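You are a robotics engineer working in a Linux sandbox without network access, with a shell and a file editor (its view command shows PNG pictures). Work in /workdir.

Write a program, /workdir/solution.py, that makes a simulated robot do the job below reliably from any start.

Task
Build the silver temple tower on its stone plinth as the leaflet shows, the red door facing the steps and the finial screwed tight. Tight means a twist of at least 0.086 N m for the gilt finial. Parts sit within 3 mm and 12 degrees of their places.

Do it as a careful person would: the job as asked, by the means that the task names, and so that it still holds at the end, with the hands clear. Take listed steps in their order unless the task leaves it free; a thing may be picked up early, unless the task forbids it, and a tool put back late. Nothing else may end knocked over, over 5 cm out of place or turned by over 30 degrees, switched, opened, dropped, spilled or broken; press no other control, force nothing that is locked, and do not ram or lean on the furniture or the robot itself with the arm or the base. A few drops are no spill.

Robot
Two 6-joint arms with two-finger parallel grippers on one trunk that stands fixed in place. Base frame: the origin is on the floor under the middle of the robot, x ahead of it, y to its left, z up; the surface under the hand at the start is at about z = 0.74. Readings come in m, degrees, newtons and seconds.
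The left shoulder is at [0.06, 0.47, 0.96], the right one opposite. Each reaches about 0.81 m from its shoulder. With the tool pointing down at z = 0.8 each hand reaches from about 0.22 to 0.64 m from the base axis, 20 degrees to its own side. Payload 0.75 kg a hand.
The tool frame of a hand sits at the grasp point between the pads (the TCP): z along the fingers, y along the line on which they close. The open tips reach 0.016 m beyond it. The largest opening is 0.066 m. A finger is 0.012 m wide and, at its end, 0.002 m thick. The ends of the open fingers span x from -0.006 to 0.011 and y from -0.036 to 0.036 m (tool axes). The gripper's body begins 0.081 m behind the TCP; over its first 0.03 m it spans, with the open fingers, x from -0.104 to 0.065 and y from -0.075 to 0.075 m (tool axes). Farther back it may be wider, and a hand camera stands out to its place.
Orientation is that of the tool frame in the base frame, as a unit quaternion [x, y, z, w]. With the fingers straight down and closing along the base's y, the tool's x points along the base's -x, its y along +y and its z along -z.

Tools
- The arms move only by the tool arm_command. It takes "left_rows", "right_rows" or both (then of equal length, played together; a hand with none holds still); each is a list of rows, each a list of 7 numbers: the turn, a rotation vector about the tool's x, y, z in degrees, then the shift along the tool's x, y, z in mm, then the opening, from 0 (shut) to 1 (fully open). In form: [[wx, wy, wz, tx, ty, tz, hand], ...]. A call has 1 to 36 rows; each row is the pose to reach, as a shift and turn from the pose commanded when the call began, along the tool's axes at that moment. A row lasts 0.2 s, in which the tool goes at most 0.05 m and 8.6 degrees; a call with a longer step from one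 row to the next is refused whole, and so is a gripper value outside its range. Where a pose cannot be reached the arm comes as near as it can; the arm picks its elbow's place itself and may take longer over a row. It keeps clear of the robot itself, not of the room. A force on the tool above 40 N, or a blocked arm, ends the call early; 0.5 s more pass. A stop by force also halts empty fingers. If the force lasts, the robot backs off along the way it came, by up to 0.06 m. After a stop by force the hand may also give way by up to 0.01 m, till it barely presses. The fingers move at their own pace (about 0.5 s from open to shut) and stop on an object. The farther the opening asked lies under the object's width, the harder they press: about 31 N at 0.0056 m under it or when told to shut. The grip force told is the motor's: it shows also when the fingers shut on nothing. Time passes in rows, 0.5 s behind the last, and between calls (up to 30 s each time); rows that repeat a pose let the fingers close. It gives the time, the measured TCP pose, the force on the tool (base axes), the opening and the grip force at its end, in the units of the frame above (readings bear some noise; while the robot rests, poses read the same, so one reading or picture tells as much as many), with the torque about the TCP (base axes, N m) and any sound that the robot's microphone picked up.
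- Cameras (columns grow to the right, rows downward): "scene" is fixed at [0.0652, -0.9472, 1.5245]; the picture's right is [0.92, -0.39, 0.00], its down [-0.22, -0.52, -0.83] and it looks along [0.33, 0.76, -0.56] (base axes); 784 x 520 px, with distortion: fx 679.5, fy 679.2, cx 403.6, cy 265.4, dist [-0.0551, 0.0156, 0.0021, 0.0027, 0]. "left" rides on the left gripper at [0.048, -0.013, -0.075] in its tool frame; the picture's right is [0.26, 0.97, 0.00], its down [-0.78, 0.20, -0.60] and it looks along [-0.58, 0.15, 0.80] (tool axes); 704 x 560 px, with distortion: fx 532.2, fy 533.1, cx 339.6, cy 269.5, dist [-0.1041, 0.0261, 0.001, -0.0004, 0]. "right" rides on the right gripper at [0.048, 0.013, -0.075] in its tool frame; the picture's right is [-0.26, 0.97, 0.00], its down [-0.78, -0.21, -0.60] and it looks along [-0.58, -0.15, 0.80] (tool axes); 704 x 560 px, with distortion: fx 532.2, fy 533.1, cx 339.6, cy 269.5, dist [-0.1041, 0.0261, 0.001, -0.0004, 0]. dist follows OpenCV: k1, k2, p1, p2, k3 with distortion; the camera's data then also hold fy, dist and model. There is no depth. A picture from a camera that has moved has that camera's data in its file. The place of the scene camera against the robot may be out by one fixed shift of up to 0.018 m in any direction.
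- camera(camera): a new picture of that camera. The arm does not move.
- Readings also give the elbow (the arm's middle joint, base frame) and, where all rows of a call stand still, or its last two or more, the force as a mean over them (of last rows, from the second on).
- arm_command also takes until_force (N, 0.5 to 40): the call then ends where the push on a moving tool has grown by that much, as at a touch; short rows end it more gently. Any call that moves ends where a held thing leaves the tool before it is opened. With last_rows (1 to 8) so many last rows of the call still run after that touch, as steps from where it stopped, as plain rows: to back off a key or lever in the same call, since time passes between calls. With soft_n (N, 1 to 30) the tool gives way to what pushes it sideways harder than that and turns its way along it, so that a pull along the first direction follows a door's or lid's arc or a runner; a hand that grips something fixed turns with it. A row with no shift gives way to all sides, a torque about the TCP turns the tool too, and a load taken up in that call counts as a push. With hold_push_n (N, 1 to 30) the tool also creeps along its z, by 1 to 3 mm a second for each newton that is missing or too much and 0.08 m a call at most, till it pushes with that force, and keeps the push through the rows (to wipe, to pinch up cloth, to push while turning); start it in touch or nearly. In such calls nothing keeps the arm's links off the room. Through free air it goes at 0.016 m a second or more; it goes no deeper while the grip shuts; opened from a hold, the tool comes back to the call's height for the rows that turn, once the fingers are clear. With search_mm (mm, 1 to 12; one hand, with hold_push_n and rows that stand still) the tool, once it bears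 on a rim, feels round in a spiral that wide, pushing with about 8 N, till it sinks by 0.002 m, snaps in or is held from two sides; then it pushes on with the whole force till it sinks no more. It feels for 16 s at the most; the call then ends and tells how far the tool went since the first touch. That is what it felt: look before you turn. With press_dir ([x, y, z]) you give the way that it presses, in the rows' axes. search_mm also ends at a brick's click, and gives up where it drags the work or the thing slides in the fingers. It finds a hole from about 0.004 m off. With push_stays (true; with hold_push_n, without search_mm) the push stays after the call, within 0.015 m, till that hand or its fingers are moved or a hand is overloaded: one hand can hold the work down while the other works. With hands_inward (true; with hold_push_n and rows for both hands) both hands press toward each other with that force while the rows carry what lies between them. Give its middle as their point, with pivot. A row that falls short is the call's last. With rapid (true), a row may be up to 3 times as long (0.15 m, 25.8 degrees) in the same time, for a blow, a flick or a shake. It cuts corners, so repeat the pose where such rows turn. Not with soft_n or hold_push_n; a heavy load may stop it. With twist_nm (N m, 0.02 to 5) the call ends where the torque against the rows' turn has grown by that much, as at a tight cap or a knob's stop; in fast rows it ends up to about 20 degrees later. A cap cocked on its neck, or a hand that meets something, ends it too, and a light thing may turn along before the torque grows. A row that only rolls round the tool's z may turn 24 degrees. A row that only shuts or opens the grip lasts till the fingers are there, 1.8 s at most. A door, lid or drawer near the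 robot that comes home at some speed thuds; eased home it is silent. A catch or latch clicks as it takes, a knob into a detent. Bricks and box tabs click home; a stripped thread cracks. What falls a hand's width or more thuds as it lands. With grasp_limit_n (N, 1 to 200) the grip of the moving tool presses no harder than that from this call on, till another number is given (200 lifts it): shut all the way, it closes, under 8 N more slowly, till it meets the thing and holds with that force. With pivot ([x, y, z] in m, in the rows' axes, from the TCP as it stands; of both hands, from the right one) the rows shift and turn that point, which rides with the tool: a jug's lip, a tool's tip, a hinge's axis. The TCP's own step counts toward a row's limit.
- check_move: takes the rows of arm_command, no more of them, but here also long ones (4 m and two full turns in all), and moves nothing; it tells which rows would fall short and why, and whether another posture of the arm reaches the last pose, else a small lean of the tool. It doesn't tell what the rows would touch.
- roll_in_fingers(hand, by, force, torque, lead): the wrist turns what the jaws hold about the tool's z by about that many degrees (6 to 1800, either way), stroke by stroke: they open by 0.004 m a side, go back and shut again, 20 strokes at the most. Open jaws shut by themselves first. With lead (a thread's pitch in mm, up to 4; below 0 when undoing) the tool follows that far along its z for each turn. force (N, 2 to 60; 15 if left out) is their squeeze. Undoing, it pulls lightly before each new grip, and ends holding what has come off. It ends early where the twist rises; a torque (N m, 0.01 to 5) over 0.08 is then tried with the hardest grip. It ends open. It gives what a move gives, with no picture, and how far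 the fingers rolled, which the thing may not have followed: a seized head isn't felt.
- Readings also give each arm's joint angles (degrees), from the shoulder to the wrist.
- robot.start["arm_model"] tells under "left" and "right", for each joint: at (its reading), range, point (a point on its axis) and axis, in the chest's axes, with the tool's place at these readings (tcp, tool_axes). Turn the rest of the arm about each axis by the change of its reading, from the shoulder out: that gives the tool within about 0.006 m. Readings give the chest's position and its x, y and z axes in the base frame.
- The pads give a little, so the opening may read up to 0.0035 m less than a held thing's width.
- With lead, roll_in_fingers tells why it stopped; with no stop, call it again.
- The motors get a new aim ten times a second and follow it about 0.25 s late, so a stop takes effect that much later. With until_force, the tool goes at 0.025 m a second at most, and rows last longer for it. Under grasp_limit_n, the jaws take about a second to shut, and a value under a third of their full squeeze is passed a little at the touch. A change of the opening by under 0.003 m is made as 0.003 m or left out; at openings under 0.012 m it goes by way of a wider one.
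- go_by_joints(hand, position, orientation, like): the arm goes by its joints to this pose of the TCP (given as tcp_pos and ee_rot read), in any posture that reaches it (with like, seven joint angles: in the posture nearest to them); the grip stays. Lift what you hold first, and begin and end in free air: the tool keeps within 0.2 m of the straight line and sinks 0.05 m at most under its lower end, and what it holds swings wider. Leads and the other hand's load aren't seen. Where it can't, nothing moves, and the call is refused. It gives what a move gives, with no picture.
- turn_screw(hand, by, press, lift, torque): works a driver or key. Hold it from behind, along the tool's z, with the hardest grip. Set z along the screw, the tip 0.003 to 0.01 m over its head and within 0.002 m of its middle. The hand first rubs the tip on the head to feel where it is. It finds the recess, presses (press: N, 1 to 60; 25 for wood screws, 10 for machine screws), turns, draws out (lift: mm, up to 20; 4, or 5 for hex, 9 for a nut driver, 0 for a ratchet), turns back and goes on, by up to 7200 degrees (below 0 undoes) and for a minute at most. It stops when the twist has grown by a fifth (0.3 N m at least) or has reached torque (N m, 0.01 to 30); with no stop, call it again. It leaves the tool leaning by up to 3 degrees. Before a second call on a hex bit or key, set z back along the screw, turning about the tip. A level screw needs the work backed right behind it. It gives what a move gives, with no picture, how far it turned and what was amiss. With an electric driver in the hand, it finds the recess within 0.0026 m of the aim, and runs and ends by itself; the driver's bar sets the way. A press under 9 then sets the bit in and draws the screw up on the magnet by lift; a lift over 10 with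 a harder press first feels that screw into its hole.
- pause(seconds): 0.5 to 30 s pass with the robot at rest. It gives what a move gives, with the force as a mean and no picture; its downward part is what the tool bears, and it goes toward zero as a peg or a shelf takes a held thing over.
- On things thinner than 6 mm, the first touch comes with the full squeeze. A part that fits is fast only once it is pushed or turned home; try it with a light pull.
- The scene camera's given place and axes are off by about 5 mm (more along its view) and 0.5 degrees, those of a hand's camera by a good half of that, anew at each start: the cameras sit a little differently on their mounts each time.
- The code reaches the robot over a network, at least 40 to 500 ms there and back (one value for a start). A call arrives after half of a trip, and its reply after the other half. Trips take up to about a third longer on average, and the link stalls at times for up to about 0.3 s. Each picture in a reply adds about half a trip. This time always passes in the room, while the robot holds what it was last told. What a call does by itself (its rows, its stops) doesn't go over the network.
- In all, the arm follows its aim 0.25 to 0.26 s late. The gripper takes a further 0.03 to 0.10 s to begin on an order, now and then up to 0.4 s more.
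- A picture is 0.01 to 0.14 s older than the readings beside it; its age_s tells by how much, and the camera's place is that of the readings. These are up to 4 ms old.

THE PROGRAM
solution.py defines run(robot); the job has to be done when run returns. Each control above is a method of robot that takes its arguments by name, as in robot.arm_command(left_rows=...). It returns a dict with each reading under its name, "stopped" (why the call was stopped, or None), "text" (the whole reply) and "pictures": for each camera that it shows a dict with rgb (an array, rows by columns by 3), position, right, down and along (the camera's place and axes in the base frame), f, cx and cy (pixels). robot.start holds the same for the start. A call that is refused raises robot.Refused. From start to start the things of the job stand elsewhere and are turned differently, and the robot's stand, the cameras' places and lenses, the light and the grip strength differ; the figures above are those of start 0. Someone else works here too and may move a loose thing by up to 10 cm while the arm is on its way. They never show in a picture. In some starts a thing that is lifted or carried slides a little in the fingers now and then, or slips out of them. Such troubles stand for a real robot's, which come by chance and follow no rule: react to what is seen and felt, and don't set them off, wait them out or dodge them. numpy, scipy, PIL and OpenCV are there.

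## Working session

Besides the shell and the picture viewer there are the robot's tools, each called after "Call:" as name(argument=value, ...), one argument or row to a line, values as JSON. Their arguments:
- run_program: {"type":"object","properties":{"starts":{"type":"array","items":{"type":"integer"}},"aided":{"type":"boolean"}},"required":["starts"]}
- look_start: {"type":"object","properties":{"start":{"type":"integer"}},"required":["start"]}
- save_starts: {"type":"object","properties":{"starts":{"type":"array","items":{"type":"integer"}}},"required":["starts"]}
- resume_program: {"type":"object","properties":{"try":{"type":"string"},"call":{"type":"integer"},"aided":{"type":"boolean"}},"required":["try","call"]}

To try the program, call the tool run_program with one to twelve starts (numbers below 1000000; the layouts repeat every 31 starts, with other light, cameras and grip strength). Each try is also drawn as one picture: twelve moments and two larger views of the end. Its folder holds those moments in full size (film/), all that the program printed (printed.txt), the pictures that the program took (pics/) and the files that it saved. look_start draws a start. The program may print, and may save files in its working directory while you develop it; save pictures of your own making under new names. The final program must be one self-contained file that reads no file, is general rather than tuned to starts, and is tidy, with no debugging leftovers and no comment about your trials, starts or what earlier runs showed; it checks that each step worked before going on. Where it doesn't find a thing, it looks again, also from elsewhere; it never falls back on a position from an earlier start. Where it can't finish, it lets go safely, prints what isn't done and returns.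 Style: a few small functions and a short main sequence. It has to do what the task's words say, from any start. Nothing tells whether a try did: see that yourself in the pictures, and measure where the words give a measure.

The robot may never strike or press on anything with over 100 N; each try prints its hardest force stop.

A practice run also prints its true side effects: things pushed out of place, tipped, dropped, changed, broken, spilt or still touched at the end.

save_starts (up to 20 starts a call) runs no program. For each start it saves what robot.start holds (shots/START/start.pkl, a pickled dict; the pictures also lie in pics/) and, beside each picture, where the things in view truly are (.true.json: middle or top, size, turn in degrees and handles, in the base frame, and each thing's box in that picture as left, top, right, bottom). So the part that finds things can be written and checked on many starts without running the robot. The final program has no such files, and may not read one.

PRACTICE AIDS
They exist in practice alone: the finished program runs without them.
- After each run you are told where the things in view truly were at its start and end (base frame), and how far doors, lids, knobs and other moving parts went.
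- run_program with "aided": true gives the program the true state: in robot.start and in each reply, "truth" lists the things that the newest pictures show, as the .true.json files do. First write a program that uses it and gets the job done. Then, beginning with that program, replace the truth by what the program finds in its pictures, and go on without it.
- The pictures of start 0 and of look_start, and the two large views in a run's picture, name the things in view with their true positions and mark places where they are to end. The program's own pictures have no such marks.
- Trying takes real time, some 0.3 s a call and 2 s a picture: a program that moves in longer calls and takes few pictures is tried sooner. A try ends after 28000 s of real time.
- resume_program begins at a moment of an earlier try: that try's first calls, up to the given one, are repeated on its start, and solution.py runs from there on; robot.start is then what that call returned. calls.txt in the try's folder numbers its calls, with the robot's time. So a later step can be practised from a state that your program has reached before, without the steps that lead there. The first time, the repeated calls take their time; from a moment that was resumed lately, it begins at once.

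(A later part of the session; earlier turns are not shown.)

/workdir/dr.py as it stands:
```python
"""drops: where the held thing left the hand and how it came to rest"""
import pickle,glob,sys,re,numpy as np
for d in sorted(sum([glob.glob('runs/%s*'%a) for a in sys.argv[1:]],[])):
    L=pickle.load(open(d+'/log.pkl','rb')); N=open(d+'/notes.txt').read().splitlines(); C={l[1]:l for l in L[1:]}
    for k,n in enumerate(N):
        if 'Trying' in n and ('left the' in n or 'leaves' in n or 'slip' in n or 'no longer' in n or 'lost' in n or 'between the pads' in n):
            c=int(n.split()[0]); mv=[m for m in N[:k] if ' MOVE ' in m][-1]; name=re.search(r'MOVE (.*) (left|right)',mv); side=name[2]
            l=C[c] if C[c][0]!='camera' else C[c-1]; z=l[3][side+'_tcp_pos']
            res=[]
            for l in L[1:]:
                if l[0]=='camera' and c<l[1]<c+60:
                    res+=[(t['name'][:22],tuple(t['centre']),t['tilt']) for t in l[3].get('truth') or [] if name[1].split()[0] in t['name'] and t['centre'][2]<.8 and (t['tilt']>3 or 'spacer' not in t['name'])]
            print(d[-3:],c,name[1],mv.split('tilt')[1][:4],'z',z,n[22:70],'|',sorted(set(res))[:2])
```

Call:
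run_program(
  starts=[340,313,341,342,345,346,347,349,354,355,356,358],
  aided=true,
)

```text
start 340: the program ran to its end; ended at 1675 s after 1000 calls; force stops 0; side effects: none; picture: runs/033_start340/film.png
truly, at the start (base frame, m): stone plinth middle [0.502, 0.068, 0.851], turned 92.0 degrees; silver terrace middle [0.585, -0.041, 0.747], turned 104.0 degrees; silver shrine room middle [0.493, -0.09, 0.755], turned -11.0 degrees; widest silver roof middle [0.29, 0.084, 0.748], turned 97.0 degrees; gilt spacer middle [0.597, 0.071, 0.745], turned -31.0 degrees; wide silver roof middle [0.386, -0.185, 0.748], turned 127.0 degrees; gilt spacer middle [0.393, 0.303, 0.745], turned -122.0 degrees; medium silver roof middle [0.455, 0.215, 0.748], turned 2.0 degrees; gilt spacer middle [0.636, -0.149, 0.745], turned -114.0 degrees; narrow silver roof middle [0.369, 0.049, 0.748], turned -106.0 degrees; gilt spacer middle [0.652, 0.246, 0.745], turned 118.0 degrees; narrowest silver roof middle [0.324, 0.268, 0.748], turned 136.0 degrees; silver crown block middle [0.419, -0.123, 0.745], turned 5.0 degrees; gilt finial middle [0.41, -0.047, 0.749], turned 134.0 degrees; red polish stick middle [0.309, -0.32, 0.767], turned -100.0 degrees; yellow calico mop middle [0.375, -0.305, 0.748], turned -90.0 degrees
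truly, at the end (base frame, m): stone plinth middle [0.418, 0.088, 0.851], turned 94.0 degrees; silver terrace middle [0.409, 0.087, 0.775], turned -176.0 degrees; widest silver roof middle [0.409, 0.087, 0.82], turned 94.0 degrees; wide silver roof middle [0.409, 0.087, 0.848], turned 4.0 degrees; medium silver roof middle [0.409, 0.087, 0.876], turned -86.0 degrees; narrow silver roof middle [0.409, 0.087, 0.904], turned 93.0 degrees; narrowest silver roof middle [0.409, 0.087, 0.932], turned -178.0 degrees; silver crown block middle [0.409, 0.086, 0.946], turned 92.0 degrees; gilt finial middle [0.409, 0.087, 0.969], turned -117.0 degrees; red polish stick middle [0.309, -0.32, 0.767], turned -100.0 degrees; knurled steel nut middle [0.322, 0.54, 0.753], turned -90.0 degrees; knurled steel nut middle [0.322, 0.595, 0.753], turned -90.0 degrees; small brass gear middle [0.407, 0.545, 0.752], turned -90.0 degrees; yellow calico mop middle [0.375, -0.305, 0.748], turned -90.0 degrees; duster middle [0.516, -0.41, 0.758], its own corners [[0.601, -0.354, 0.744], [0.588, -0.432, 0.766], [0.424, -0.463, 0.744], [0.469, -0.332, 0.741]], 26% lying open; knurled steel nut middle [0.322, 0.65, 0.753], turned -90.0 degrees
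999 The tower is built and the finial is tight.

start 313: the program ran to its end; ended at 2033 s after 983 calls; force stops 0; side effects: none; picture: runs/033_start313/film.png
truly, at the start (base frame, m): stone plinth middle [0.502, -0.097, 0.851], turned 13.0 degrees; silver terrace middle [0.464, -0.265, 0.747], turned 123.0 degrees; silver shrine room middle [0.479, 0.105, 0.755], turned 30.0 degrees; widest silver roof middle [0.334, 0.132, 0.748], turned -88.0 degrees; gilt spacer middle [0.308, -0.054, 0.745], turned -89.0 degrees; wide silver roof middle [0.353, -0.329, 0.748], turned 121.0 degrees; gilt spacer middle [0.252, -0.022, 0.745], turned -122.0 degrees; medium silver roof middle [0.372, -0.176, 0.748], turned -124.0 degrees; gilt spacer middle [0.444, -0.385, 0.745], turned 165.0 degrees; narrow silver roof middle [0.257, -0.313, 0.748], turned 4.0 degrees; gilt spacer middle [0.397, 0.027, 0.745], turned -66.0 degrees; narrowest silver roof middle [0.313, -0.422, 0.748], turned -22.0 degrees; silver crown block middle [0.263, 0.035, 0.745], turned -36.0 degrees; gilt finial middle [0.257, 0.122, 0.749], turned -134.0 degrees; leaflet middle [0.688, -0.14, 0.873], turned -89.0 degrees; knurled steel nut middle [0.272, 0.34, 0.753], turned -90.0 degrees
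truly, at the end (base frame, m): stone plinth middle [0.446, -0.126, 0.851], turned 13.0 degrees; silver terrace middle [0.445, -0.117, 0.775], turned -78.0 degrees; widest silver roof middle [0.444, -0.117, 0.82], turned -78.0 degrees; wide silver roof middle [0.444, -0.117, 0.848], turned 102.0 degrees; medium silver roof middle [0.444, -0.117, 0.876], turned -78.0 degrees; gilt spacer middle [0.444, -0.117, 0.918], turned 101.0 degrees; narrow silver roof middle [0.444, -0.117, 0.904], turned -169.0 degrees; narrowest silver roof middle [0.444, -0.117, 0.932], turned 100.0 degrees; silver crown block middle [0.445, -0.117, 0.946], turned -82.0 degrees; gilt finial middle [0.444, -0.117, 0.969], turned 167.0 degrees; red polish stick middle [0.259, -0.52, 0.767], turned -100.0 degrees; knurled steel nut middle [0.272, 0.45, 0.753], turned -90.0 degrees; knurled steel nut middle [0.272, 0.395, 0.753], turned -90.0 degrees; knurled steel nut middle [0.272, 0.505, 0.753], turned -90.0 degrees; large gear with handle middle [0.362, 0.53, 0.766], turned -15.0 degrees; small brass gear middle [0.357, 0.42, 0.752], turned -90.0 degrees
86 Trying again, as the terrace is not where it should be.
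982 The tower is built and the finial is tight.

start 341: the program ran to its end; ended at 1954 s after 1079 calls; force stops 0; side effects: none; picture: runs/033_start341/film.png
truly, at the start (base frame, m): stone plinth middle [0.417, 0.02, 0.851], turned 99.0 degrees; silver terrace middle [0.539, 0.017, 0.747], turned -13.0 degrees; silver shrine room middle [0.292, -0.177, 0.755], turned -87.0 degrees; widest silver roof middle [0.3, 0.16, 0.748], turned -104.0 degrees; gilt spacer middle [0.257, -0.011, 0.745], turned -95.0 degrees; wide silver roof middle [0.533, -0.24, 0.748], turned -129.0 degrees; gilt spacer middle [0.534, 0.178, 0.745], turned 150.0 degrees; medium silver roof middle [0.307, 0.303, 0.748], turned -74.0 degrees; gilt spacer middle [0.29, -0.106, 0.745], turned 72.0 degrees; narrow silver roof middle [0.604, -0.133, 0.748], turned 16.0 degrees; gilt spacer middle [0.479, -0.168, 0.745], turned 140.0 degrees; narrowest silver roof middle [0.355, -0.276, 0.748], turned 144.0 degrees; silver crown block middle [0.311, -0.044, 0.745], turned 19.0 degrees; gilt finial middle [0.467, -0.088, 0.749], turned 21.0 degrees; yellow calico mop middle [0.325, -0.405, 0.748], turned -90.0 degrees; red polish stick middle [0.259, -0.42, 0.767], turned -100.0 degrees
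truly, at the end (base frame, m): stone plinth middle [0.376, 0.052, 0.851], turned 100.0 degrees; silver terrace middle [0.367, 0.051, 0.775], turned 9.0 degrees; widest silver roof middle [0.367, 0.05, 0.82], turned 9.0 degrees; wide silver roof middle [0.367, 0.051, 0.848], turned -81.0 degrees; medium silver roof middle [0.367, 0.051, 0.876], turned 99.0 degrees; narrow silver roof middle [0.367, 0.051, 0.904], turned 98.0 degrees; narrowest silver roof middle [0.367, 0.051, 0.932], turned 6.0 degrees; silver crown block middle [0.367, 0.051, 0.946], turned -84.0 degrees; gilt finial middle [0.367, 0.05, 0.969], turned -118.0 degrees; red polish stick middle [0.259, -0.42, 0.767], turned -100.0 degrees; blue polish stick middle [0.259, -0.484, 0.767], turned -93.0 degrees; knurled steel nut middle [0.272, 0.44, 0.753], turned -90.0 degrees; tan polish stick middle [0.259, -0.548, 0.767], turned -86.0 degrees; knurled steel nut middle [0.272, 0.495, 0.753], turned -90.0 degrees; white finishing mop middle [0.325, -0.475, 0.748], turned -90.0 degrees; yellow calico mop middle [0.325, -0.405, 0.748], turned -90.0 degrees
115 Trying again, as the shrine room is not between the pads, which are 0 mm apart.
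351   [call 351 arm_command stopped: stopped in row 6 (right hand): the held thing left the tool; the commanded pose is now the measured one]
351 Trying again, as stopped in row 6 (right hand): the held thing left the tool; the commanded pose is now the measured one.
1078 The tower is built and the finial is tight.

start 342: the program ran to its end; ended at 1673 s after 954 calls; force stops 0; side effects: none; picture: runs/033_start342/film.png
truly, at the start (base frame, m): stone plinth middle [0.425, 0.028, 0.851], turned 125.0 degrees; silver terrace middle [0.483, -0.129, 0.747], turned 88.0 degrees; silver shrine room middle [0.574, 0.275, 0.755], turned 109.0 degrees; widest silver roof middle [0.408, 0.282, 0.748], turned -134.0 degrees; gilt spacer middle [0.263, 0.38, 0.745], turned -157.0 degrees; wide silver roof middle [0.34, -0.183, 0.748], turned -103.0 degrees; gilt spacer middle [0.588, 0.101, 0.745], turned -156.0 degrees; medium silver roof middle [0.48, 0.181, 0.748], turned 11.0 degrees; gilt spacer middle [0.306, 0.14, 0.745], turned 43.0 degrees; narrow silver roof middle [0.262, -0.16, 0.748], turned 177.0 degrees; gilt spacer middle [0.263, -0.013, 0.745], turned -26.0 degrees; narrowest silver roof middle [0.549, 0.176, 0.748], turned 97.0 degrees; silver crown block middle [0.314, 0.191, 0.745], turned 137.0 degrees; gilt finial middle [0.502, 0.272, 0.749], turned 53.0 degrees; yellow calico mop middle [0.325, -0.305, 0.748], turned -90.0 degrees; red polish stick middle [0.259, -0.32, 0.767], turned -100.0 degrees
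truly, at the end (base frame, m): stone plinth middle [0.384, 0.064, 0.851], turned 122.0 degrees; silver terrace middle [0.377, 0.059, 0.775], turned 122.0 degrees; widest silver roof middle [0.376, 0.059, 0.82], turned -148.0 degrees; wide silver roof middle [0.376, 0.059, 0.848], turned 122.0 degrees; medium silver roof middle [0.376, 0.059, 0.876], turned 121.0 degrees; narrow silver roof middle [0.376, 0.059, 0.904], turned 30.0 degrees; narrowest silver roof middle [0.376, 0.059, 0.932], turned -151.0 degrees; silver crown block middle [0.376, 0.059, 0.946], turned -61.0 degrees; gilt finial middle [0.376, 0.059, 0.969], turned -125.0 degrees; tan polish stick middle [0.259, -0.448, 0.767], turned -86.0 degrees; blue polish stick middle [0.259, -0.384, 0.767], turned -93.0 degrees; green polish stick middle [0.259, -0.512, 0.767], turned -79.0 degrees; knurled steel nut middle [0.272, 0.54, 0.753], turned -90.0 degrees; black bristle mop middle [0.325, -0.445, 0.748], turned -90.0 degrees; red polish stick middle [0.259, -0.32, 0.767], turned -100.0 degrees; small brass gear middle [0.357, 0.545, 0.752], turned -90.0 degrees
953 The tower is built and the finial is tight.

start 345: the program ran to its end; ended at 1648 s after 974 calls; force stops 0; side effects: none; picture: runs/033_start345/film.png
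truly, at the start (base frame, m): stone plinth middle [0.509, -0.042, 0.851], turned 93.0 degrees; silver terrace middle [0.575, -0.211, 0.747], turned -134.0 degrees; silver shrine room middle [0.382, 0.107, 0.755], turned 148.0 degrees; widest silver roof middle [0.472, 0.184, 0.748], turned 150.0 degrees; gilt spacer middle [0.452, 0.108, 0.745], turned 88.0 degrees; wide silver roof middle [0.371, -0.217, 0.748], turned 11.0 degrees; gilt spacer middle [0.419, 0.29, 0.745], turned -6.0 degrees; medium silver roof middle [0.345, 0.221, 0.748], turned -157.0 degrees; gilt spacer middle [0.315, -0.313, 0.745], turned 131.0 degrees; narrow silver roof middle [0.378, -0.306, 0.748], turned 21.0 degrees; gilt spacer middle [0.562, 0.245, 0.745], turned 34.0 degrees; narrowest silver roof middle [0.487, -0.271, 0.748], turned 31.0 degrees; silver crown block middle [0.246, -0.229, 0.745], turned -162.0 degrees; gilt finial middle [0.274, 0.078, 0.749], turned 63.0 degrees; yellow calico mop middle [0.325, -0.405, 0.748], turned -90.0 degrees; red polish stick middle [0.259, -0.42, 0.767], turned -100.0 degrees
truly, at the end (base frame, m): stone plinth middle [0.42, -0.102, 0.851], turned 92.0 degrees; silver terrace middle [0.411, -0.103, 0.775], turned -88.0 degrees; silver shrine room middle [0.411, -0.103, 0.797], turned 92.0 degrees; widest silver roof middle [0.411, -0.103, 0.82], turned 2.0 degrees; wide silver roof middle [0.411, -0.103, 0.848], turned 92.0 degrees; gilt spacer middle [0.411, -0.103, 0.918], turned 179.0 degrees; medium silver roof middle [0.411, -0.103, 0.876], turned 2.0 degrees; narrow silver roof middle [0.411, -0.103, 0.904], turned -180.0 degrees; gilt spacer middle [0.411, -0.103, 0.89], turned -89.0 degrees; narrowest silver roof middle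 [0.411, -0.103, 0.932], turned -91.0 degrees; silver crown block middle [0.41, -0.103, 0.946], turned 87.0 degrees; gilt finial middle [0.411, -0.103, 0.969], turned -135.0 degrees; red polish stick middle [0.259, -0.42, 0.767], turned -100.0 degrees; blue polish stick middle [0.259, -0.484, 0.767], turned -93.0 degrees; tan polish stick middle [0.259, -0.548, 0.767], turned -86.0 degrees; white finishing mop middle [0.325, -0.475, 0.748], turned -90.0 degrees
118 Trying again, as the shrine room is not where it should be.
973 The tower is built and the finial is tight.

start 346: the program ran to its end; ended at 1656 s after 960 calls; force stops 0; side effects: none; picture: runs/033_start346/film.png
truly, at the start (base frame, m): stone plinth middle [0.465, 0.051, 0.851], turned -176.0 degrees; silver terrace middle [0.609, -0.027, 0.747], turned 24.0 degrees; silver shrine room middle [0.617, 0.064, 0.755], turned -10.0 degrees; widest silver roof middle [0.622, 0.285, 0.748], turned 132.0 degrees; gilt spacer middle [0.467, -0.062, 0.745], turned 18.0 degrees; wide silver roof middle [0.537, -0.224, 0.748], turned 97.0 degrees; gilt spacer middle [0.357, 0.222, 0.745], turned -123.0 degrees; medium silver roof middle [0.295, -0.03, 0.748], turned -138.0 degrees; gilt spacer middle [0.552, -0.162, 0.745], turned 17.0 degrees; narrow silver roof middle [0.643, -0.192, 0.748], turned -128.0 degrees; gilt spacer middle [0.416, 0.257, 0.745], turned -155.0 degrees; narrowest silver roof middle [0.358, -0.152, 0.748], turned -163.0 degrees; silver crown block middle [0.444, -0.169, 0.745], turned -100.0 degrees; gilt finial middle [0.43, -0.257, 0.749], turned -53.0 degrees; yellow calico mop middle [0.375, -0.405, 0.748], turned -90.0 degrees; small brass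 gear middle [0.407, 0.445, 0.752], turned -90.0 degrees
truly, at the end (base frame, m): stone plinth middle [0.366, 0.078, 0.851], turned -176.0 degrees; silver terrace middle [0.367, 0.069, 0.775], turned 94.0 degrees; widest silver roof middle [0.367, 0.069, 0.82], turned 4.0 degrees; wide silver roof middle [0.367, 0.069, 0.848], turned 94.0 degrees; medium silver roof middle [0.367, 0.069, 0.876], turned -176.0 degrees; narrow silver roof middle [0.366, 0.068, 0.904], turned -88.0 degrees; narrowest silver roof middle [0.366, 0.069, 0.932], turned -179.0 degrees; silver crown block middle [0.366, 0.069, 0.946], turned -91.0 degrees; gilt finial middle [0.366, 0.069, 0.969], turned -88.0 degrees; knurled steel nut middle [0.322, 0.44, 0.753], turned -90.0 degrees; knurled steel nut middle [0.322, 0.495, 0.753], turned -90.0 degrees; knurled steel nut middle [0.322, 0.55, 0.753], turned -90.0 degrees; small brass gear middle [0.407, 0.445, 0.752], turned -90.0 degrees; small brass gear middle [0.407, 0.52, 0.752], turned -90.0 degrees; knurled steel nut middle [0.322, 0.605, 0.753], turned -90.0 degrees; steel roller middle [0.51, 0.475, 0.765], turned -2.0 degrees
76   [call 76 arm_command stopped: stopped in row 5 (right hand): the held thing left the tool; the commanded pose is now the measured one]
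76 Trying again, as stopped in row 5 (right hand): the held thing left the tool; the commanded pose is now the measured one.
959 The tower is built and the finial is tight.

start 347: the program ran to its end; ended at 1650 s after 912 calls; force stops 0; side effects: none; picture: runs/033_start347/film.png
truly, at the start (base frame, m): stone plinth middle [0.402, 0.05, 0.851], turned 172.0 degrees; silver terrace middle [0.586, -0.191, 0.747], turned -178.0 degrees; silver shrine room middle [0.526, 0.097, 0.755], turned 150.0 degrees; widest silver roof middle [0.473, 0.186, 0.748], turned 177.0 degrees; gilt spacer middle [0.534, 0.149, 0.745], turned -22.0 degrees; wide silver roof middle [0.218, 0.067, 0.748], turned -82.0 degrees; gilt spacer middle [0.359, 0.149, 0.745], turned -112.0 degrees; medium silver roof middle [0.487, 0.414, 0.748], turned 96.0 degrees; gilt spacer middle [0.474, -0.071, 0.745], turned 9.0 degrees; narrow silver roof middle [0.455, -0.155, 0.748], turned -40.0 degrees; gilt spacer middle [0.492, -0.007, 0.745], turned 169.0 degrees; narrowest silver roof middle [0.212, -0.184, 0.748], turned 169.0 degrees; silver crown block middle [0.303, 0.095, 0.745], turned 4.0 degrees; gilt finial middle [0.332, -0.055, 0.749], turned 147.0 degrees; yellow calico mop middle [0.275, -0.305, 0.748], turned -90.0 degrees; red polish stick middle [0.209, -0.32, 0.767], turned -100.0 degrees
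truly, at the end (base frame, m): stone plinth middle [0.402, 0.089, 0.851], turned 168.0 degrees; silver terrace middle [0.401, 0.08, 0.775], turned -102.0 degrees; silver shrine room middle [0.401, 0.08, 0.797], turned 168.0 degrees; widest silver roof middle [0.401, 0.08, 0.82], turned -101.0 degrees; gilt spacer middle [0.401, 0.08, 0.89], turned 78.0 degrees; wide silver roof middle [0.401, 0.08, 0.848], turned 78.0 degrees; gilt spacer middle [0.401, 0.08, 0.862], turned -12.0 degrees; medium silver roof middle [0.401, 0.08, 0.876], turned -102.0 degrees; gilt spacer middle [0.401, 0.08, 0.918], turned 77.0 degrees; narrow silver roof middle [0.401, 0.08, 0.904], turned -103.0 degrees; narrowest silver roof middle [0.401, 0.08, 0.932], turned 76.0 degrees; silver crown block middle [0.4, 0.081, 0.946], turned -15.0 degrees; gilt finial middle [0.401, 0.08, 0.969], turned -26.0 degrees; tan polish stick middle [0.209, -0.448, 0.767], turned -86.0 degrees; blue polish stick middle [0.209, -0.384, 0.767], turned -93.0 degrees; green polish stick middle [0.209, -0.512, 0.767], turned -79.0 degrees
911 The tower is built and the finial is tight.

start 349: the program ran to its end; ended at 1890 s after 1032 calls; force stops 0; side effects: none; picture: runs/033_start349/film.png
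truly, at the start (base frame, m): stone plinth middle [0.369, -0.037, 0.851], turned 161.0 degrees; silver terrace middle [0.432, -0.308, 0.747], turned -22.0 degrees; silver shrine room middle [0.643, 0.099, 0.755], turned 77.0 degrees; widest silver roof middle [0.494, 0.11, 0.748], turned -5.0 degrees; gilt spacer middle [0.297, 0.156, 0.745], turned 61.0 degrees; wide silver roof middle [0.511, -0.119, 0.748], turned -47.0 degrees; gilt spacer middle [0.32, 0.088, 0.745], turned 90.0 degrees; medium silver roof middle [0.488, -0.032, 0.748], turned -3.0 degrees; gilt spacer middle [0.652, -0.101, 0.745], turned -165.0 degrees; narrow silver roof middle [0.297, -0.248, 0.748], turned 26.0 degrees; gilt spacer middle [0.59, 0.175, 0.745], turned 25.0 degrees; narrowest silver roof middle [0.609, -0.33, 0.748], turned 122.0 degrees; silver crown block middle [0.629, -0.163, 0.745], turned -94.0 degrees; gilt finial middle [0.361, 0.176, 0.749], turned 161.0 degrees; red polish stick middle [0.309, -0.47, 0.767], turned -100.0 degrees; yellow calico mop middle [0.375, -0.455, 0.748], turned -90.0 degrees
truly, at the end (base frame, m): stone plinth middle [0.369, -0.034, 0.851], turned 160.0 degrees; silver terrace middle [0.366, -0.043, 0.775], turned 69.0 degrees; widest silver roof middle [0.367, -0.043, 0.82], turned 69.0 degrees; wide silver roof middle [0.367, -0.043, 0.848], turned 69.0 degrees; medium silver roof middle [0.367, -0.043, 0.876], turned -111.0 degrees; narrow silver roof middle [0.367, -0.043, 0.904], turned -112.0 degrees; narrowest silver roof middle [0.366, -0.043, 0.932], turned -114.0 degrees; silver crown block middle [0.366, -0.043, 0.946], turned -26.0 degrees; gilt finial middle [0.366, -0.043, 0.969], turned -77.0 degrees; red polish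 stick middle [0.309, -0.47, 0.767], turned -100.0 degrees; blue polish stick middle [0.309, -0.534, 0.767], turned -93.0 degrees; yellow calico mop middle [0.375, -0.455, 0.748], turned -90.0 degrees; tan polish stick middle [0.309, -0.598, 0.767], turned -86.0 degrees; white finishing mop middle [0.375, -0.525, 0.748], turned -90.0 degrees; black bristle mop middle [0.375, -0.595, 0.748], turned -90.0 degrees; green polish stick middle [0.309, -0.662, 0.767], turned -79.0 degrees
428 Trying again, as the medium roof is not where it should be.
1031 The tower is built and the finial is tight.

start 354: the program ran to its end; ended at 969 s after 429 calls; force stops 0; side effects: none; picture: runs/033_start354/film.png
truly, at the start (base frame, m): stone plinth middle [0.473, 0.105, 0.851], turned -7.0 degrees; silver terrace middle [0.454, -0.1, 0.747], turned 85.0 degrees; silver shrine room middle [0.255, 0.213, 0.755], turned -23.0 degrees; widest silver roof middle [0.484, 0.299, 0.748], turned 132.0 degrees; gilt spacer middle [0.24, 0.382, 0.745], turned -45.0 degrees; wide silver roof middle [0.232, -0.194, 0.748], turned -84.0 degrees; gilt spacer middle [0.604, 0.406, 0.745], turned -33.0 degrees; medium silver roof middle [0.355, 0.142, 0.748], turned 92.0 degrees; gilt spacer middle [0.249, -0.089, 0.745], turned 111.0 degrees; narrow silver roof middle [0.307, -0.166, 0.748], turned -114.0 degrees; gilt spacer middle [0.345, 0.029, 0.745], turned 71.0 degrees; narrowest silver roof middle [0.356, -0.034, 0.748], turned 43.0 degrees; silver crown block middle [0.572, -0.04, 0.745], turned -82.0 degrees; gilt finial middle [0.272, -0.032, 0.749], turned 63.0 degrees; red polish stick middle [0.259, -0.32, 0.767], turned -100.0 degrees; yellow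 calico mop middle [0.325, -0.305, 0.748], turned -90.0 degrees
truly, at the end (base frame, m): stone plinth middle [0.462, 0.145, 0.851], turned -7.0 degrees; silver terrace middle [0.419, 0.191, 0.775], turned 82.0 degrees; silver shrine room middle [0.255, 0.213, 0.755], turned -23.0 degrees; widest silver roof middle [0.484, 0.299, 0.748], turned 132.0 degrees; gilt spacer middle [0.24, 0.382, 0.745], turned -45.0 degrees; wide silver roof middle [0.232, -0.194, 0.748], turned -84.0 degrees; gilt spacer middle [0.604, 0.406, 0.745], turned -33.0 degrees; medium silver roof middle [0.355, 0.142, 0.748], turned 92.0 degrees; gilt spacer middle [0.249, -0.089, 0.745], turned 111.0 degrees; narrow silver roof middle [0.307, -0.166, 0.748], turned -114.0 degrees; gilt spacer middle [0.345, 0.029, 0.745], turned 71.0 degrees; narrowest silver roof middle [0.356, -0.034, 0.748], turned 43.0 degrees; silver crown block middle [0.572, -0.04, 0.745], turned -82.0 degrees; gilt finial middle [0.272, -0.032, 0.749], turned 63.0 degrees; tan polish stick middle [0.259, -0.448, 0.767], turned -86.0 degrees; green polish stick middle [0.259, -0.512, 0.767], turned -79.0 degrees
105   [call 105 arm_command stopped: stopped in row 6 (left hand): the held thing left the tool; the commanded pose is now the measured one]
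105 Trying again, as stopped in row 6 (left hand): the held thing left the tool; the commanded pose is now the measured one.
160 Trying again, as the terrace is not where it should be.
212 Trying again, as the terrace cannot be taken where it is.
264 Trying again, as the terrace cannot be taken where it is.
316 Trying again, as the terrace is not to be seen.
368 Trying again, as the terrace is not to be seen.
420 Trying again, as the terrace is not to be seen.
428 Not done: the terrace is not on the tower, the shrine room is not on the tower, the widest roof is not on the tower, the spacer is not on the tower, the wide roof is not on the tower, the spacer is not on the tower, the medium roof is not on the tower, the spacer is not on the tower, the narrow roof is not on the tower, the spacer is not on the tower, the narrowest roof is not on the tower, the cr

start 355: the program ran to its end; ended at 2308 s after 1154 calls; force stops 1, the hardest at 40 N; side effects: none; picture: runs/033_start355/film.png
truly, at the start (base frame, m): stone plinth middle [0.418, 0.015, 0.851], turned 180.0 degrees; silver terrace middle [0.481, -0.224, 0.747], turned -128.0 degrees; silver shrine room middle [0.271, 0.169, 0.755], turned -53.0 degrees; widest silver roof middle [0.48, 0.276, 0.748], turned -139.0 degrees; gilt spacer middle [0.495, 0.409, 0.745], turned 11.0 degrees; wide silver roof middle [0.532, -0.064, 0.748], turned 3.0 degrees; gilt spacer middle [0.442, 0.144, 0.745], turned 75.0 degrees; medium silver roof middle [0.313, -0.047, 0.748], turned -46.0 degrees; gilt spacer middle [0.248, -0.133, 0.745], turned 163.0 degrees; narrow silver roof middle [0.341, -0.124, 0.748], turned -57.0 degrees; gilt spacer middle [0.593, 0.041, 0.745], turned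 -170.0 degrees; narrowest silver roof middle [0.247, 0.075, 0.748], turned -99.0 degrees; silver crown block middle [0.577, 0.1, 0.745], turned -168.0 degrees; gilt finial middle [0.386, 0.195, 0.749], turned 21.0 degrees; yellow calico mop middle [0.325, -0.305, 0.748], turned -90.0 degrees; red polish stick middle [0.259, -0.32, 0.767], turned -100.0 degrees
truly, at the end (base frame, m): stone plinth middle [0.369, 0.063, 0.851], turned 179.0 degrees; silver terrace middle [0.37, 0.055, 0.775], turned -2.0 degrees; widest silver roof middle [0.369, 0.055, 0.82], turned 88.0 degrees; wide silver roof middle [0.369, 0.055, 0.848], turned 88.0 degrees; medium silver roof middle [0.369, 0.055, 0.876], turned 178.0 degrees; narrow silver roof middle [0.37, 0.055, 0.904], turned -94.0 degrees; narrowest silver roof middle [0.37, 0.055, 0.932], turned 85.0 degrees; silver crown block middle [0.369, 0.055, 0.946], turned 174.0 degrees; gilt finial middle [0.369, 0.054, 0.969], turned -58.0 degrees; tan polish stick middle [0.259, -0.448, 0.767], turned -86.0 degrees; blue polish stick middle [0.259, -0.384, 0.767], turned -93.0 degrees; green polish stick middle [0.259, -0.512, 0.767], turned -79.0 degrees; black bristle mop middle [0.325, -0.445, 0.748], turned -90.0 degrees; red polish stick middle [0.259, -0.32, 0.767], turned -100.0 degrees; purple rouge mop middle [0.325, -0.515, 0.748], turned -90.0 degrees; white finishing mop middle [0.325, -0.375, 0.748], turned -90.0 degrees
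55   [call 55 arm_command stopped: stopped in row 7 (right hand): the held thing left the tool; the commanded pose is now the measured one]
55 Trying again, as stopped in row 7 (right hand): the held thing left the tool; the commanded pose is now the measured one.
622   [call 622 arm_command stopped: stopped in row 3 (left hand): the force on the tool passed its limit at 40 N (the readings are from after the stop); the commanded pose is now the measured one]
1153 The tower is built and the finial is tight.

start 356: the program ran to its end; ended at 1794 s after 1021 calls; force stops 0; side effects: none; picture: runs/033_start356/film.png
truly, at the start (base frame, m): stone plinth middle [0.393, 0.033, 0.851], turned -18.0 degrees; silver terrace middle [0.572, -0.2, 0.747], turned 69.0 degrees; silver shrine room middle [0.527, 0.314, 0.755], turned -156.0 degrees; widest silver roof middle [0.425, 0.197, 0.748], turned -143.0 degrees; gilt spacer middle [0.29, 0.031, 0.745], turned -133.0 degrees; wide silver roof middle [0.291, -0.283, 0.748], turned -70.0 degrees; gilt spacer middle [0.527, 0.007, 0.745], turned -165.0 degrees; medium silver roof middle [0.264, -0.093, 0.748], turned 178.0 degrees; gilt spacer middle [0.346, -0.216, 0.745], turned -58.0 degrees; narrow silver roof middle [0.354, -0.127, 0.748], turned 44.0 degrees; gilt spacer middle [0.523, 0.158, 0.745], turned 148.0 degrees; narrowest silver roof middle [0.438, -0.234, 0.748], turned 128.0 degrees; silver crown block middle [0.445, 0.324, 0.745], turned -47.0 degrees; gilt finial middle [0.318, 0.177, 0.749], turned -149.0 degrees; small brass gear middle [0.357, 0.445, 0.752], turned -90.0 degrees; knurled steel nut middle [0.272, 0.44, 0.753], turned -90.0 degrees
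truly, at the end (base frame, m): stone plinth middle [0.372, 0.05, 0.851], turned -17.0 degrees; silver terrace middle [0.375, 0.059, 0.775], turned 73.0 degrees; widest silver roof middle [0.375, 0.059, 0.82], turned -107.0 degrees; wide silver roof middle [0.375, 0.058, 0.848], turned 163.0 degrees; medium silver roof middle [0.375, 0.059, 0.876], turned 73.0 degrees; narrow silver roof middle [0.375, 0.059, 0.904], turned -19.0 degrees; narrowest silver roof middle [0.375, 0.059, 0.932], turned 70.0 degrees; silver crown block middle [0.374, 0.059, 0.946], turned -111.0 degrees; gilt finial middle [0.375, 0.059, 0.969], turned 142.0 degrees; red polish stick middle [0.259, -0.42, 0.767], turned -100.0 degrees; blue polish stick middle [0.259, -0.484, 0.767], turned -93.0 degrees; knurled steel nut middle [0.272, 0.44, 0.753], turned -90.0 degrees; tan polish stick middle [0.259, -0.548, 0.767], turned -86.0 degrees; knurled steel nut middle [0.272, 0.495, 0.753], turned -90.0 degrees; white finishing mop middle [0.325, -0.475, 0.748], turned -90.0 degrees; yellow calico mop middle [0.325, -0.405, 0.748], turned -90.0 degrees
184   [call 184 arm_command stopped: stopped in row 8 (left hand): the held thing left the tool; the commanded pose is now the measured one]
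184 Trying again, as stopped in row 8 (left hand): the held thing left the tool; the commanded pose is now the measured one.
739 Trying again, as the crown block is not between the pads, which are 0 mm apart.
1020 The tower is built and the finial is tight.

start 358: the program ran to its end; ended at 1897 s after 989 calls; force stops 0; side effects: none; picture: runs/033_start358/film.png
truly, at the start (base frame, m): stone plinth middle [0.43, -0.1, 0.851], turned -125.0 degrees; silver terrace middle [0.593, -0.206, 0.747], turned 173.0 degrees; silver shrine room middle [0.388, 0.181, 0.755], turned 118.0 degrees; widest silver roof middle [0.533, 0.275, 0.748], turned 145.0 degrees; gilt spacer middle [0.314, 0.258, 0.745], turned 26.0 degrees; wide silver roof middle [0.3, -0.201, 0.748], turned -167.0 degrees; gilt spacer middle [0.468, 0.012, 0.745], turned 96.0 degrees; medium silver roof middle [0.298, 0.183, 0.748], turned -102.0 degrees; gilt spacer middle [0.605, -0.108, 0.745], turned 151.0 degrees; narrow silver roof middle [0.378, -0.312, 0.748], turned 124.0 degrees; gilt spacer middle [0.602, -0.051, 0.745], turned -8.0 degrees; narrowest silver roof middle [0.468, -0.231, 0.748], turned -157.0 degrees; silver crown block middle [0.378, 0.118, 0.745], turned 65.0 degrees; gilt finial middle [0.416, 0.048, 0.749], turned 60.0 degrees; yellow calico mop middle [0.325, -0.405, 0.748], turned -90.0 degrees; red polish stick middle [0.259, -0.42, 0.767], turned -100.0 degrees
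truly, at the end (base frame, m): stone plinth middle [0.428, -0.104, 0.851], turned -127.0 degrees; silver terrace middle [0.435, -0.109, 0.775], turned 143.0 degrees; widest silver roof middle [0.434, -0.11, 0.82], turned 52.0 degrees; gilt spacer middle [0.435, -0.11, 0.918], turned -40.0 degrees; wide silver roof middle [0.434, -0.11, 0.848], turned 52.0 degrees; medium silver roof middle [0.434, -0.11, 0.876], turned 142.0 degrees; narrow silver roof middle [0.434, -0.11, 0.904], turned -129.0 degrees; narrowest silver roof middle [0.435, -0.109, 0.932], turned 50.0 degrees; silver crown block middle [0.435, -0.109, 0.946], turned -41.0 degrees; gilt finial middle [0.435, -0.109, 0.969], turned 24.0 degrees; red polish stick middle [0.259, -0.42, 0.767], turned -100.0 degrees; blue polish stick middle [0.259, -0.484, 0.767], turned -93.0 degrees; tan polish stick middle [0.259, -0.548, 0.767], turned -86.0 degrees; white finishing mop middle [0.325, -0.475, 0.748], turned -90.0 degrees; yellow calico mop middle [0.325, -0.405, 0.748], turned -90.0 degrees; black bristle mop middle [0.325, -0.545, 0.748], turned -90.0 degrees
988 The tower is built and the finial is tight.
```

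```bash
cd /workdir; cut -c1-220 runs/033_start354/notes.txt | head -60; python3 dr.py 025 027 029 030 031 032 033 | cut -c1-260
```

```text
  44 plinth [(array([ 0.0038, -0.0051]), array([0.476, 0.116]), np.float64(0.71)), (array([-0.0065,  0.0099]), array([0.176, 0.348]), np.float64(-0.6)), (array([ 0.0162, -0.0112]), array([0.648, 0.156]), np.float64(-0.3)
  44 stray finial [([0.268, -0.049, 0.749], 3.54), ([0.268, -0.049, 0.749], 3.54), ([0.268, -0.049, 0.749], 3.54), ([0.273, -0.044, 0.74], 2.57), ([0.344, -0.309, 0.749], 1.37), ([0.428, -0.338, 0.749], 1.34), ([0.309, -
  44 found 13 of 13 plinth [0.48  0.111] -7
  44 slide [-0.01  0.04] left []
  49 refit plinth [-0.2  0.2  0.   0.   0.   0.1] 0.65
  57 slid [-1.9 -0.9  1.  -0.8 -0.7  0.8]
  63 refit plinth [2.8 1.3 0.  0.  0.  0.1] 0.71
  63 MOVE terrace right tilt 15 0 [ 0.457 -0.103  0.747] -> [ 0.445 -0.095  0.74 ]
  68 refit terrace [-0.1 -0.3  0.   0.   0.  -0. ] 1.89
  74 at grasp [-0.6 -0.7  0.9  0.2 -0.  -0.4]
  86 MOVE terrace left tilt 37 0 [ 0.445 -0.095  0.747] -> [0.47  0.151 0.768]
  91 refit terrace [-0.5  0.2  0.   0.   0.   0. ] 1.99
 100 at grasp [-0.1  0.1 -0.1  0.  -0.2  0.2]
 103 held [-0.6  0.6 -4.9 -0.  -1.4  0. ] 1.21
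 105   [call 105 arm_command stopped: stopped in row 6 (left hand): the held thing left the tool; the commanded pose is now the measured one]
 105 Trying again, as stopped in row 6 (left hand): the held thing left the tool; the commanded pose is now the measured one.
 155 plinth [(array([-0.0029, -0.0009]), array([0.472, 0.152]), np.float64(0.4)), (array([-0.0084,  0.0112]), array([0.176, 0.34 ]), np.float64(-0.58)), (array([ 0.0161, -0.0113]), array([0.648, 0.156]), np.float64(-0.28
 155 sits terrace [-0.  -1.6 -1.6  0.   0.   2.3] -0.63
 155 stray terrace [([0.397, 0.193, 0.769], 1.98), ([0.411, 0.191, 0.769], 1.98), ([0.411, 0.191, 0.769], 1.98), ([0.63, 0.164, 0.769], 1.16), ([0.616, 0.166, 0.769], 1.16), ([0.212, -0.278, 0.769], 1.1), ([0.212, -0.278
 155 stray finial [([0.268, -0.049, 0.749], 3.51), ([0.268, -0.049, 0.749], 3.51), ([0.268, -0.049, 0.749], 3.5), ([0.272, -0.044, 0.74], 2.58), ([0.418, -0.341, 0.749], 1.69), ([0.418, -0.341, 0.749], 1.69), ([0.418, -0
 155 found 13 of 13 plinth [0.469 0.151] -8
 155 MOVE terrace left tilt 6 0 [0.404 0.192 0.769] -> [0.397 0.223 0.769]
 160 refit terrace [ 0.  -2.6  6.5 -1.2 -0.   0. ] -0.33
 160 Trying again, as the terrace is not where it should be.
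 212 plinth [(array([-0.0028, -0.001 ]), array([0.472, 0.152]), np.float64(0.39)), (array([-0.0085,  0.0111]), array([0.176, 0.34 ]), np.float64(-0.61)), (array([ 0.0158, -0.0116]), array([0.648, 0.156]), np.float64(-0.3
 212 sits terrace [ 0.2 -1.5 -1.9  0.   0.   1.7] -0.63
 212 stray terrace [([0.411, 0.191, 0.769], 1.96), ([0.411, 0.191, 0.769], 1.96), ([0.397, 0.193, 0.769], 1.96), ([0.215, -0.277, 0.769], 1.18), ([0.229, -0.28, 0.769], 1.18), ([0.63, 0.165, 0.769], 1.16), ([0.616, 0.167
 212 stray finial [([0.268, -0.049, 0.749], 3.49), ([0.268, -0.049, 0.749], 3.49), ([0.268, -0.049, 0.749], 3.49), ([0.272, -0.044, 0.74], 2.51), ([0.457, -0.348, 0.749], 1.96), ([0.457, -0.347, 0.749], 1.96), ([0.418, -
 212 found 13 of 13 plinth [0.469 0.151] -8
 212 Trying again, as the terrace cannot be taken where it is.
 264 plinth [(array([-0.0029, -0.001 ]), array([0.472, 0.152]), np.float64(0.38)), (array([-0.0009,  0.0112]), array([0.176, 0.34 ]), np.float64(-0.56)), (array([ 0.0158, -0.0116]), array([0.648, 0.156]), np.float64(-0.2
 264 sits terrace [ 0.1 -1.2 -1.7  0.   0.   3.4] -0.62
 264 stray terrace [([0.411, 0.191, 0.769], 1.97), ([0.411, 0.191, 0.769], 1.97), ([0.397, 0.193, 0.769], 1.97), ([0.616, 0.166, 0.769], 1.22), ([0.63, 0.164, 0.769], 1.22), ([0.637, -0.138, 0.769], 1.01), ([0.626, -0.14
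 264 stray finial [([0.268, -0.049, 0.749], 3.52), ([0.268, -0.049, 0.749], 3.52), ([0.268, -0.049, 0.749], 3.52), ([0.272, -0.044, 0.74], 2.54), ([0.457, -0.347, 0.749], 2.03), ([0.457, -0.347, 0.749], 2.03), ([0.457, -
 264 found 13 of 13 plinth [0.469 0.151] -8
 264 Trying again, as the terrace cannot be taken where it is.
 316 plinth [(array([-0.0029,  0.003 ]), array([0.472, 0.148]), np.float64(0.39)), (array([-0.0072,  0.0116]), array([0.176, 0.344]), np.float64(-0.62)), (array([ 0.0114, -0.012 ]), array([0.648, 0.156]), np.float64(-0.3
 316 sits terrace [ 0.1 -1.8 -1.9  0.   0.   2. ] -0.63
 316 stray terrace [([0.397, 0.193, 0.769], 1.89), ([0.411, 0.191, 0.769], 1.89), ([0.411, 0.191, 0.769], 1.89), ([0.616, 0.167, 0.769], 1.23), ([0.63, 0.166, 0.769], 1.23), ([0.225, -0.281, 0.769], 1.07), ([0.211, -0.27
 316 stray finial [([0.268, -0.049, 0.749], 3.6), ([0.268, -0.049, 0.749], 3.6), ([0.268, -0.049, 0.749], 3.6), ([0.273, -0.044, 0.74], 2.53), ([0.324, -0.291, 0.749], 1.75), ([0.325, -0.291, 0.749], 1.74), ([0.418, -0.3
 316 found 12 of 13 plinth [0.469 0.151] -8
 316 Trying again, as the terrace is not to be seen.
 368 plinth [(array([-0.0029, -0.0009]), array([0.472, 0.152]), np.float64(0.39)), (array([0.0028, 0.0103]), array([0.172, 0.34 ]), np.float64(-0.54)), (array([ 0.0162, -0.0108]), array([0.648, 0.156]), np.float64(-0.31)
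 368 sits terrace [ 0.1 -1.4 -1.8  0.   0.   3.1] -0.63
 368 stray terrace [([0.397, 0.193, 0.769], 1.94), ([0.397, 0.193, 0.769], 1.94), ([0.41, 0.191, 0.769], 1.94), ([0.615, 0.167, 0.769], 1.16), ([0.629, 0.164, 0.769], 1.16), ([0.214, -0.277, 0.769], 1.05), ([0.214, -0.27
 368 stray finial [([0.268, -0.049, 0.749], 3.55), ([0.268, -0.049, 0.749], 3.55), ([0.268, -0.049, 0.749], 3.55), ([0.272, -0.044, 0.74], 2.52), ([0.417, -0.342, 0.749], 1.71), ([0.417, -0.342, 0.749], 1.71), ([0.417, -
 368 found 12 of 13 plinth [0.469 0.151] -8
 368 Trying again, as the terrace is not to be seen.
 420 plinth [(array([-0.0029, -0.001 ]), array([0.472, 0.152]), np.float64(0.39)), (array([0.0024, 0.0105]), array([0.172, 0.34 ]), np.float64(-0.57)), (array([ 0.0162, -0.0114]), array([0.648, 0.156]), np.float64(-0.29)
 420 sits terrace [ 0.1 -1.6 -1.9  0.   0.   2.6] -0.62
 420 stray terrace [([0.41, 0.191, 0.769], 1.95), ([0.397, 0.193, 0.769], 1.95), ([0.41, 0.191, 0.769], 1.95), ([0.63, 0.164, 0.769], 1.19), ([0.616, 0.166, 0.769], 1.19), ([0.228, -0.28, 0.769], 1.07), ([0.214, -0.277, 
 420 stray finial [([0.268, -0.049, 0.749], 3.53), ([0.268, -0.049, 0.749], 3.53), ([0.268, -0.049, 0.749], 3.53), ([0.272, -0.044, 0.74], 2.56), ([0.325, -0.291, 0.749], 1.72), ([0.325, -0.291, 0.749], 1.72), ([0.324, -
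 420 found 12 of 13 plinth [0.469 0.151] -8
 420 Trying again, as the terrace is not to be seen.
 428 Not done: the terrace is not on the tower, the shrine room is not on the tower, the widest roof is not on the tower, the spacer is not on the tower, the wide roof is not on the tower, the spacer is not on the tower,
128 488 widest roof  40  z [0.4847, 0.059, 0.8728] stopped in row 16 (left hand): the held thing le | [('widest silver roof', (0.493, 0.041, 0.748), 0)]
128 1252 crown block  33  z [0.2674, -0.2247, 0.7731] the crown block is not between the pads, which a | [('silver crown block', (0.278, -0.222, 0.745), 0)]
131 347 wide roof  37  z [0.4397, -0.1024, 0.9957] stopped in row 16 (right hand): the held thing l | [('wide silver roof', (0.347, -0.007, 0.749), 180)]
133 922 finial  0 0 z [0.2247, 0.0095, 0.7854] the finial is not between the pads, which are 0  | [('gilt finial', (0.217, 0.019, 0.749), 90)]
133 990 finial  0 0 z [0.2268, -0.0019, 0.7646] the finial is not between the pads, which are 0  | [('gilt finial', (0.215, 0.023, 0.749), 90)]
135 467 spacer  37  z [0.3434, 0.3036, 0.7524] the spacer is not between the pads, which are 0  | []
168 181 widest roof  37  z [0.4965, 0.3047, 0.8202] stopped in row 6 (left hand): the held thing lef | [('widest silver roof', (0.481, 0.302, 0.748), 0)]
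168 377 spacer  37  z [0.5961, 0.4132, 0.7516] the spacer is not between the pads, which are 0  | []
168 586 narrow roof  40  z [0.4293, -0.0268, 0.9682] stopped in row 7 (left hand): the held thing lef | [('narrow silver roof', (0.402, -0.092, 0.748), 0), ('narrowest silver roof', (0.356, -0.034, 0.748), 0)]
170 549 crown block  37  z [0.3761, 0.0873, 0.9936] stopped in row 16 (left hand): the held thing le | []
171 74 narrowest roof  15  z [0.4986, 0.1236, 0.8069] stopped in row 18 (left hand): the held thing le | [('narrowest silver roof', (0.568, 0.254, 0.748), 0)]
173 415 wide roof  37  z [0.2878, -0.207, 0.8958] stopped in row 7 (right hand): the held thing le | [('wide silver roof', (0.275, -0.204, 0.748), 0)]
173 566 medium roof  15  z [0.4227, 0.178, 0.8136] stopped in row 5 (left hand): the held thing lef | [('medium silver roof', (0.421, 0.182, 0.748), 0)]
174 614 narrow roof  15  z [0.2602, -0.1841, 0.7573] the narrow roof is not between the pads, which a | [('narrow silver roof', (0.222, -0.266, 0.748), 0), ('narrowest silver roof', (0.448, -0.166, 0.748), 0)]
176 165 terrace  37  z [0.5154, -0.2185, 0.814] stopped in row 9 (right hand): the held thing le | [('silver terrace', (0.522, -0.224, 0.747), 0)]
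176 281 shrine room  40  z [0.3125, 0.1734, 0.818] stopped in row 7 (right hand): the held thing le | [('silver shrine room', (0.311, 0.177, 0.755), 0)]
211 321 wide roof  33  z [0.29, -0.1398, 0.8097] stopped in row 5 (left hand): the held thing lef | [('wide silver roof', (0.3, -0.143, 0.748), 0)]
212 503 medium roof  37  z [0.3839, 0.2136, 0.7571] the medium roof is not between the pads, which a | [('medium silver roof', (0.442, 0.231, 0.748), 0)]
213 237 widest roof  40  z [0.3445, 0.146, 0.8082] stopped in row 8 (right hand): the held thing le | [('widest silver roof', (0.358, 0.153, 0.748), 0)]
213 306 widest roof  40  z [0.4041, -0.1787, 0.9924] stopped in row 8 (right hand): the held thing le | [('widest silver roof', (0.321, -0.193, 0.759), 172)]
214 197 widest roof  40  z [0.5278, 0.0428, 0.7539] the widest roof is not between the pads, which a | [('widest silver roof', (0.586, -0.049, 0.748), 0)]
216 380 wide roof  37  z [0.3896, -0.1709, 0.7987] stopped in row 5 (right hand): the held thing le | [('wide silver roof', (0.391, -0.184, 0.748), 0)]
217 205 spacer  15  z [0.2628, -0.0119, 0.7617] the spacer is not between the pads, which are 0  | []
219 138 shrine room  37  z [0.3586, 0.1596, 0.8298] stopped in row 8 (left hand): the held thing lef | [('silver shrine room', (0.338, 0.173, 0.755), 0)]
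222 76 terrace  40  z [0.5973, -0.0217, 0.7548] the terrace is not between the pads, which are 0 | [('silver terrace', (0.524, -0.005, 0.747), 0)]
222 382 wide roof  37  z [0.4511, -0.0225, 0.9573] stopped in row 10 (right hand): the held thing l | [('wide silver roof', (0.51, -0.084, 0.748), 0)]
169 282 widest roof  37  z [0.4722, 0.2769, 0.8146] stopped in row 6 (left hand): the held thing lef | [('widest silver roof', (0.486, 0.273, 0.748), 0)]
213 235 shrine room  37  z [0.364, 0.128, 0.8244] stopped in row 8 (right hand): the held thing le | [('silver shrine room', (0.379, 0.123, 0.755), 0)]
213 573 medium roof  15  z [0.5811, 0.2067, 0.8089] stopped in row 6 (left hand): the held thing lef | [('medium silver roof', (0.589, 0.198, 0.748), 0)]
169 413 spacer  37  z [0.4478, 0.1523, 0.7611] the spacer is not between the pads, which are 0  | []
224 268 widest roof  37  z [0.2382, 0.0403, 0.8102] stopped in row 7 (right hand): the held thing le | [('widest silver roof', (0.091, 0.094, 0.148), 180)]
233 74 narrowest roof  15  z [0.4795, 0.1585, 0.8069] stopped in row 5 (left hand): the held thing lef | [('narrowest silver roof', (0.567, 0.255, 0.748), 0)]
233 159 terrace  15  z [0.523, -0.1146, 0.8179] stopped in row 7 (right hand): the held thing le | [('silver terrace', (0.526, -0.108, 0.747), 0)]
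233 247 terrace  33  z [0.4031, -0.0295, 0.8501] stopped in row 17 (left hand): the held thing le | [('silver terrace', (0.426, -0.054, 0.747), 0)]
238 145 shrine room  15  z [0.3033, 0.1785, 0.8232] stopped in row 9 (left hand): the held thing lef | [('silver shrine room', (0.308, 0.184, 0.755), 0)]
238 611 narrow roof  37  z [0.3514, -0.157, 0.8148] stopped in row 7 (right hand): the held thing le | [('narrow silver roof', (0.35, -0.146, 0.748), 0), ('narrowest silver roof', (0.612, 0.015, 0.748), 0)]
243 377 spacer  37  z [0.5694, 0.2197, 0.7577] the spacer is not between the pads, which are 0  | []
253 366 wide roof  37  z [0.5361, -0.231, 0.8134] stopped in row 7 (right hand): the held thing le | [('wide silver roof', (0.538, -0.215, 0.748), 0)]
326 131 narrowest roof  30  z [0.4966, 0.1249, 0.8085] stopped in row 19 (left hand): the held thing le | [('narrowest silver roof', (0.592, 0.255, 0.748), 0)]
326 233 terrace  40  z [0.4864, 0.0493, 0.9449] stopped in row 7 (left hand): the held thing lef | [('silver terrace', (0.507, 0.011, 0.747), 0)]
330 313 spacer  37  z [0.4549, 0.0068, 0.7577] the spacer is not between the pads, which are 0  | []
340 403 spacer  33  z [0.5865, 0.0688, 0.756] the spacer is not between the pads, which are 0  | []
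341 115 shrine room  37  z [0.292, -0.1617, 0.762] the shrine room is not between the pads, which a | [('silver shrine room', (0.348, -0.188, 0.755), 0)]
341 351 wide roof  37  z [0.5268, -0.2278, 0.8089] stopped in row 6 (right hand): the held thing le | [('wide silver roof', (0.531, -0.235, 0.748), 0)]
346 76 terrace  40  z [0.5975, -0.0253, 0.8098] stopped in row 5 (right hand): the held thing le | [('silver terrace', (0.611, -0.03, 0.747), 0)]
354 105 terrace  37  z [0.4258, 0.2013, 1.0118] stopped in row 6 (left hand): the held thing lef | [('silver terrace', (0.419, 0.191, 0.775), 0)]
355 55 medium roof  15  z [0.3044, -0.0413, 0.8228] stopped in row 7 (right hand): the held thing le | [('medium silver roof', (0.31, -0.039, 0.748), 0)]
356 184 widest roof  37  z [0.435, 0.204, 0.8242] stopped in row 8 (left hand): the held thing lef | [('widest silver roof', (0.425, 0.188, 0.748), 0)]
356 739 crown block  37  z [0.4396, 0.3296, 0.7574] the crown block is not between the pads, which a | [('silver crown block', (0.403, 0.247, 0.745), 0)]
```

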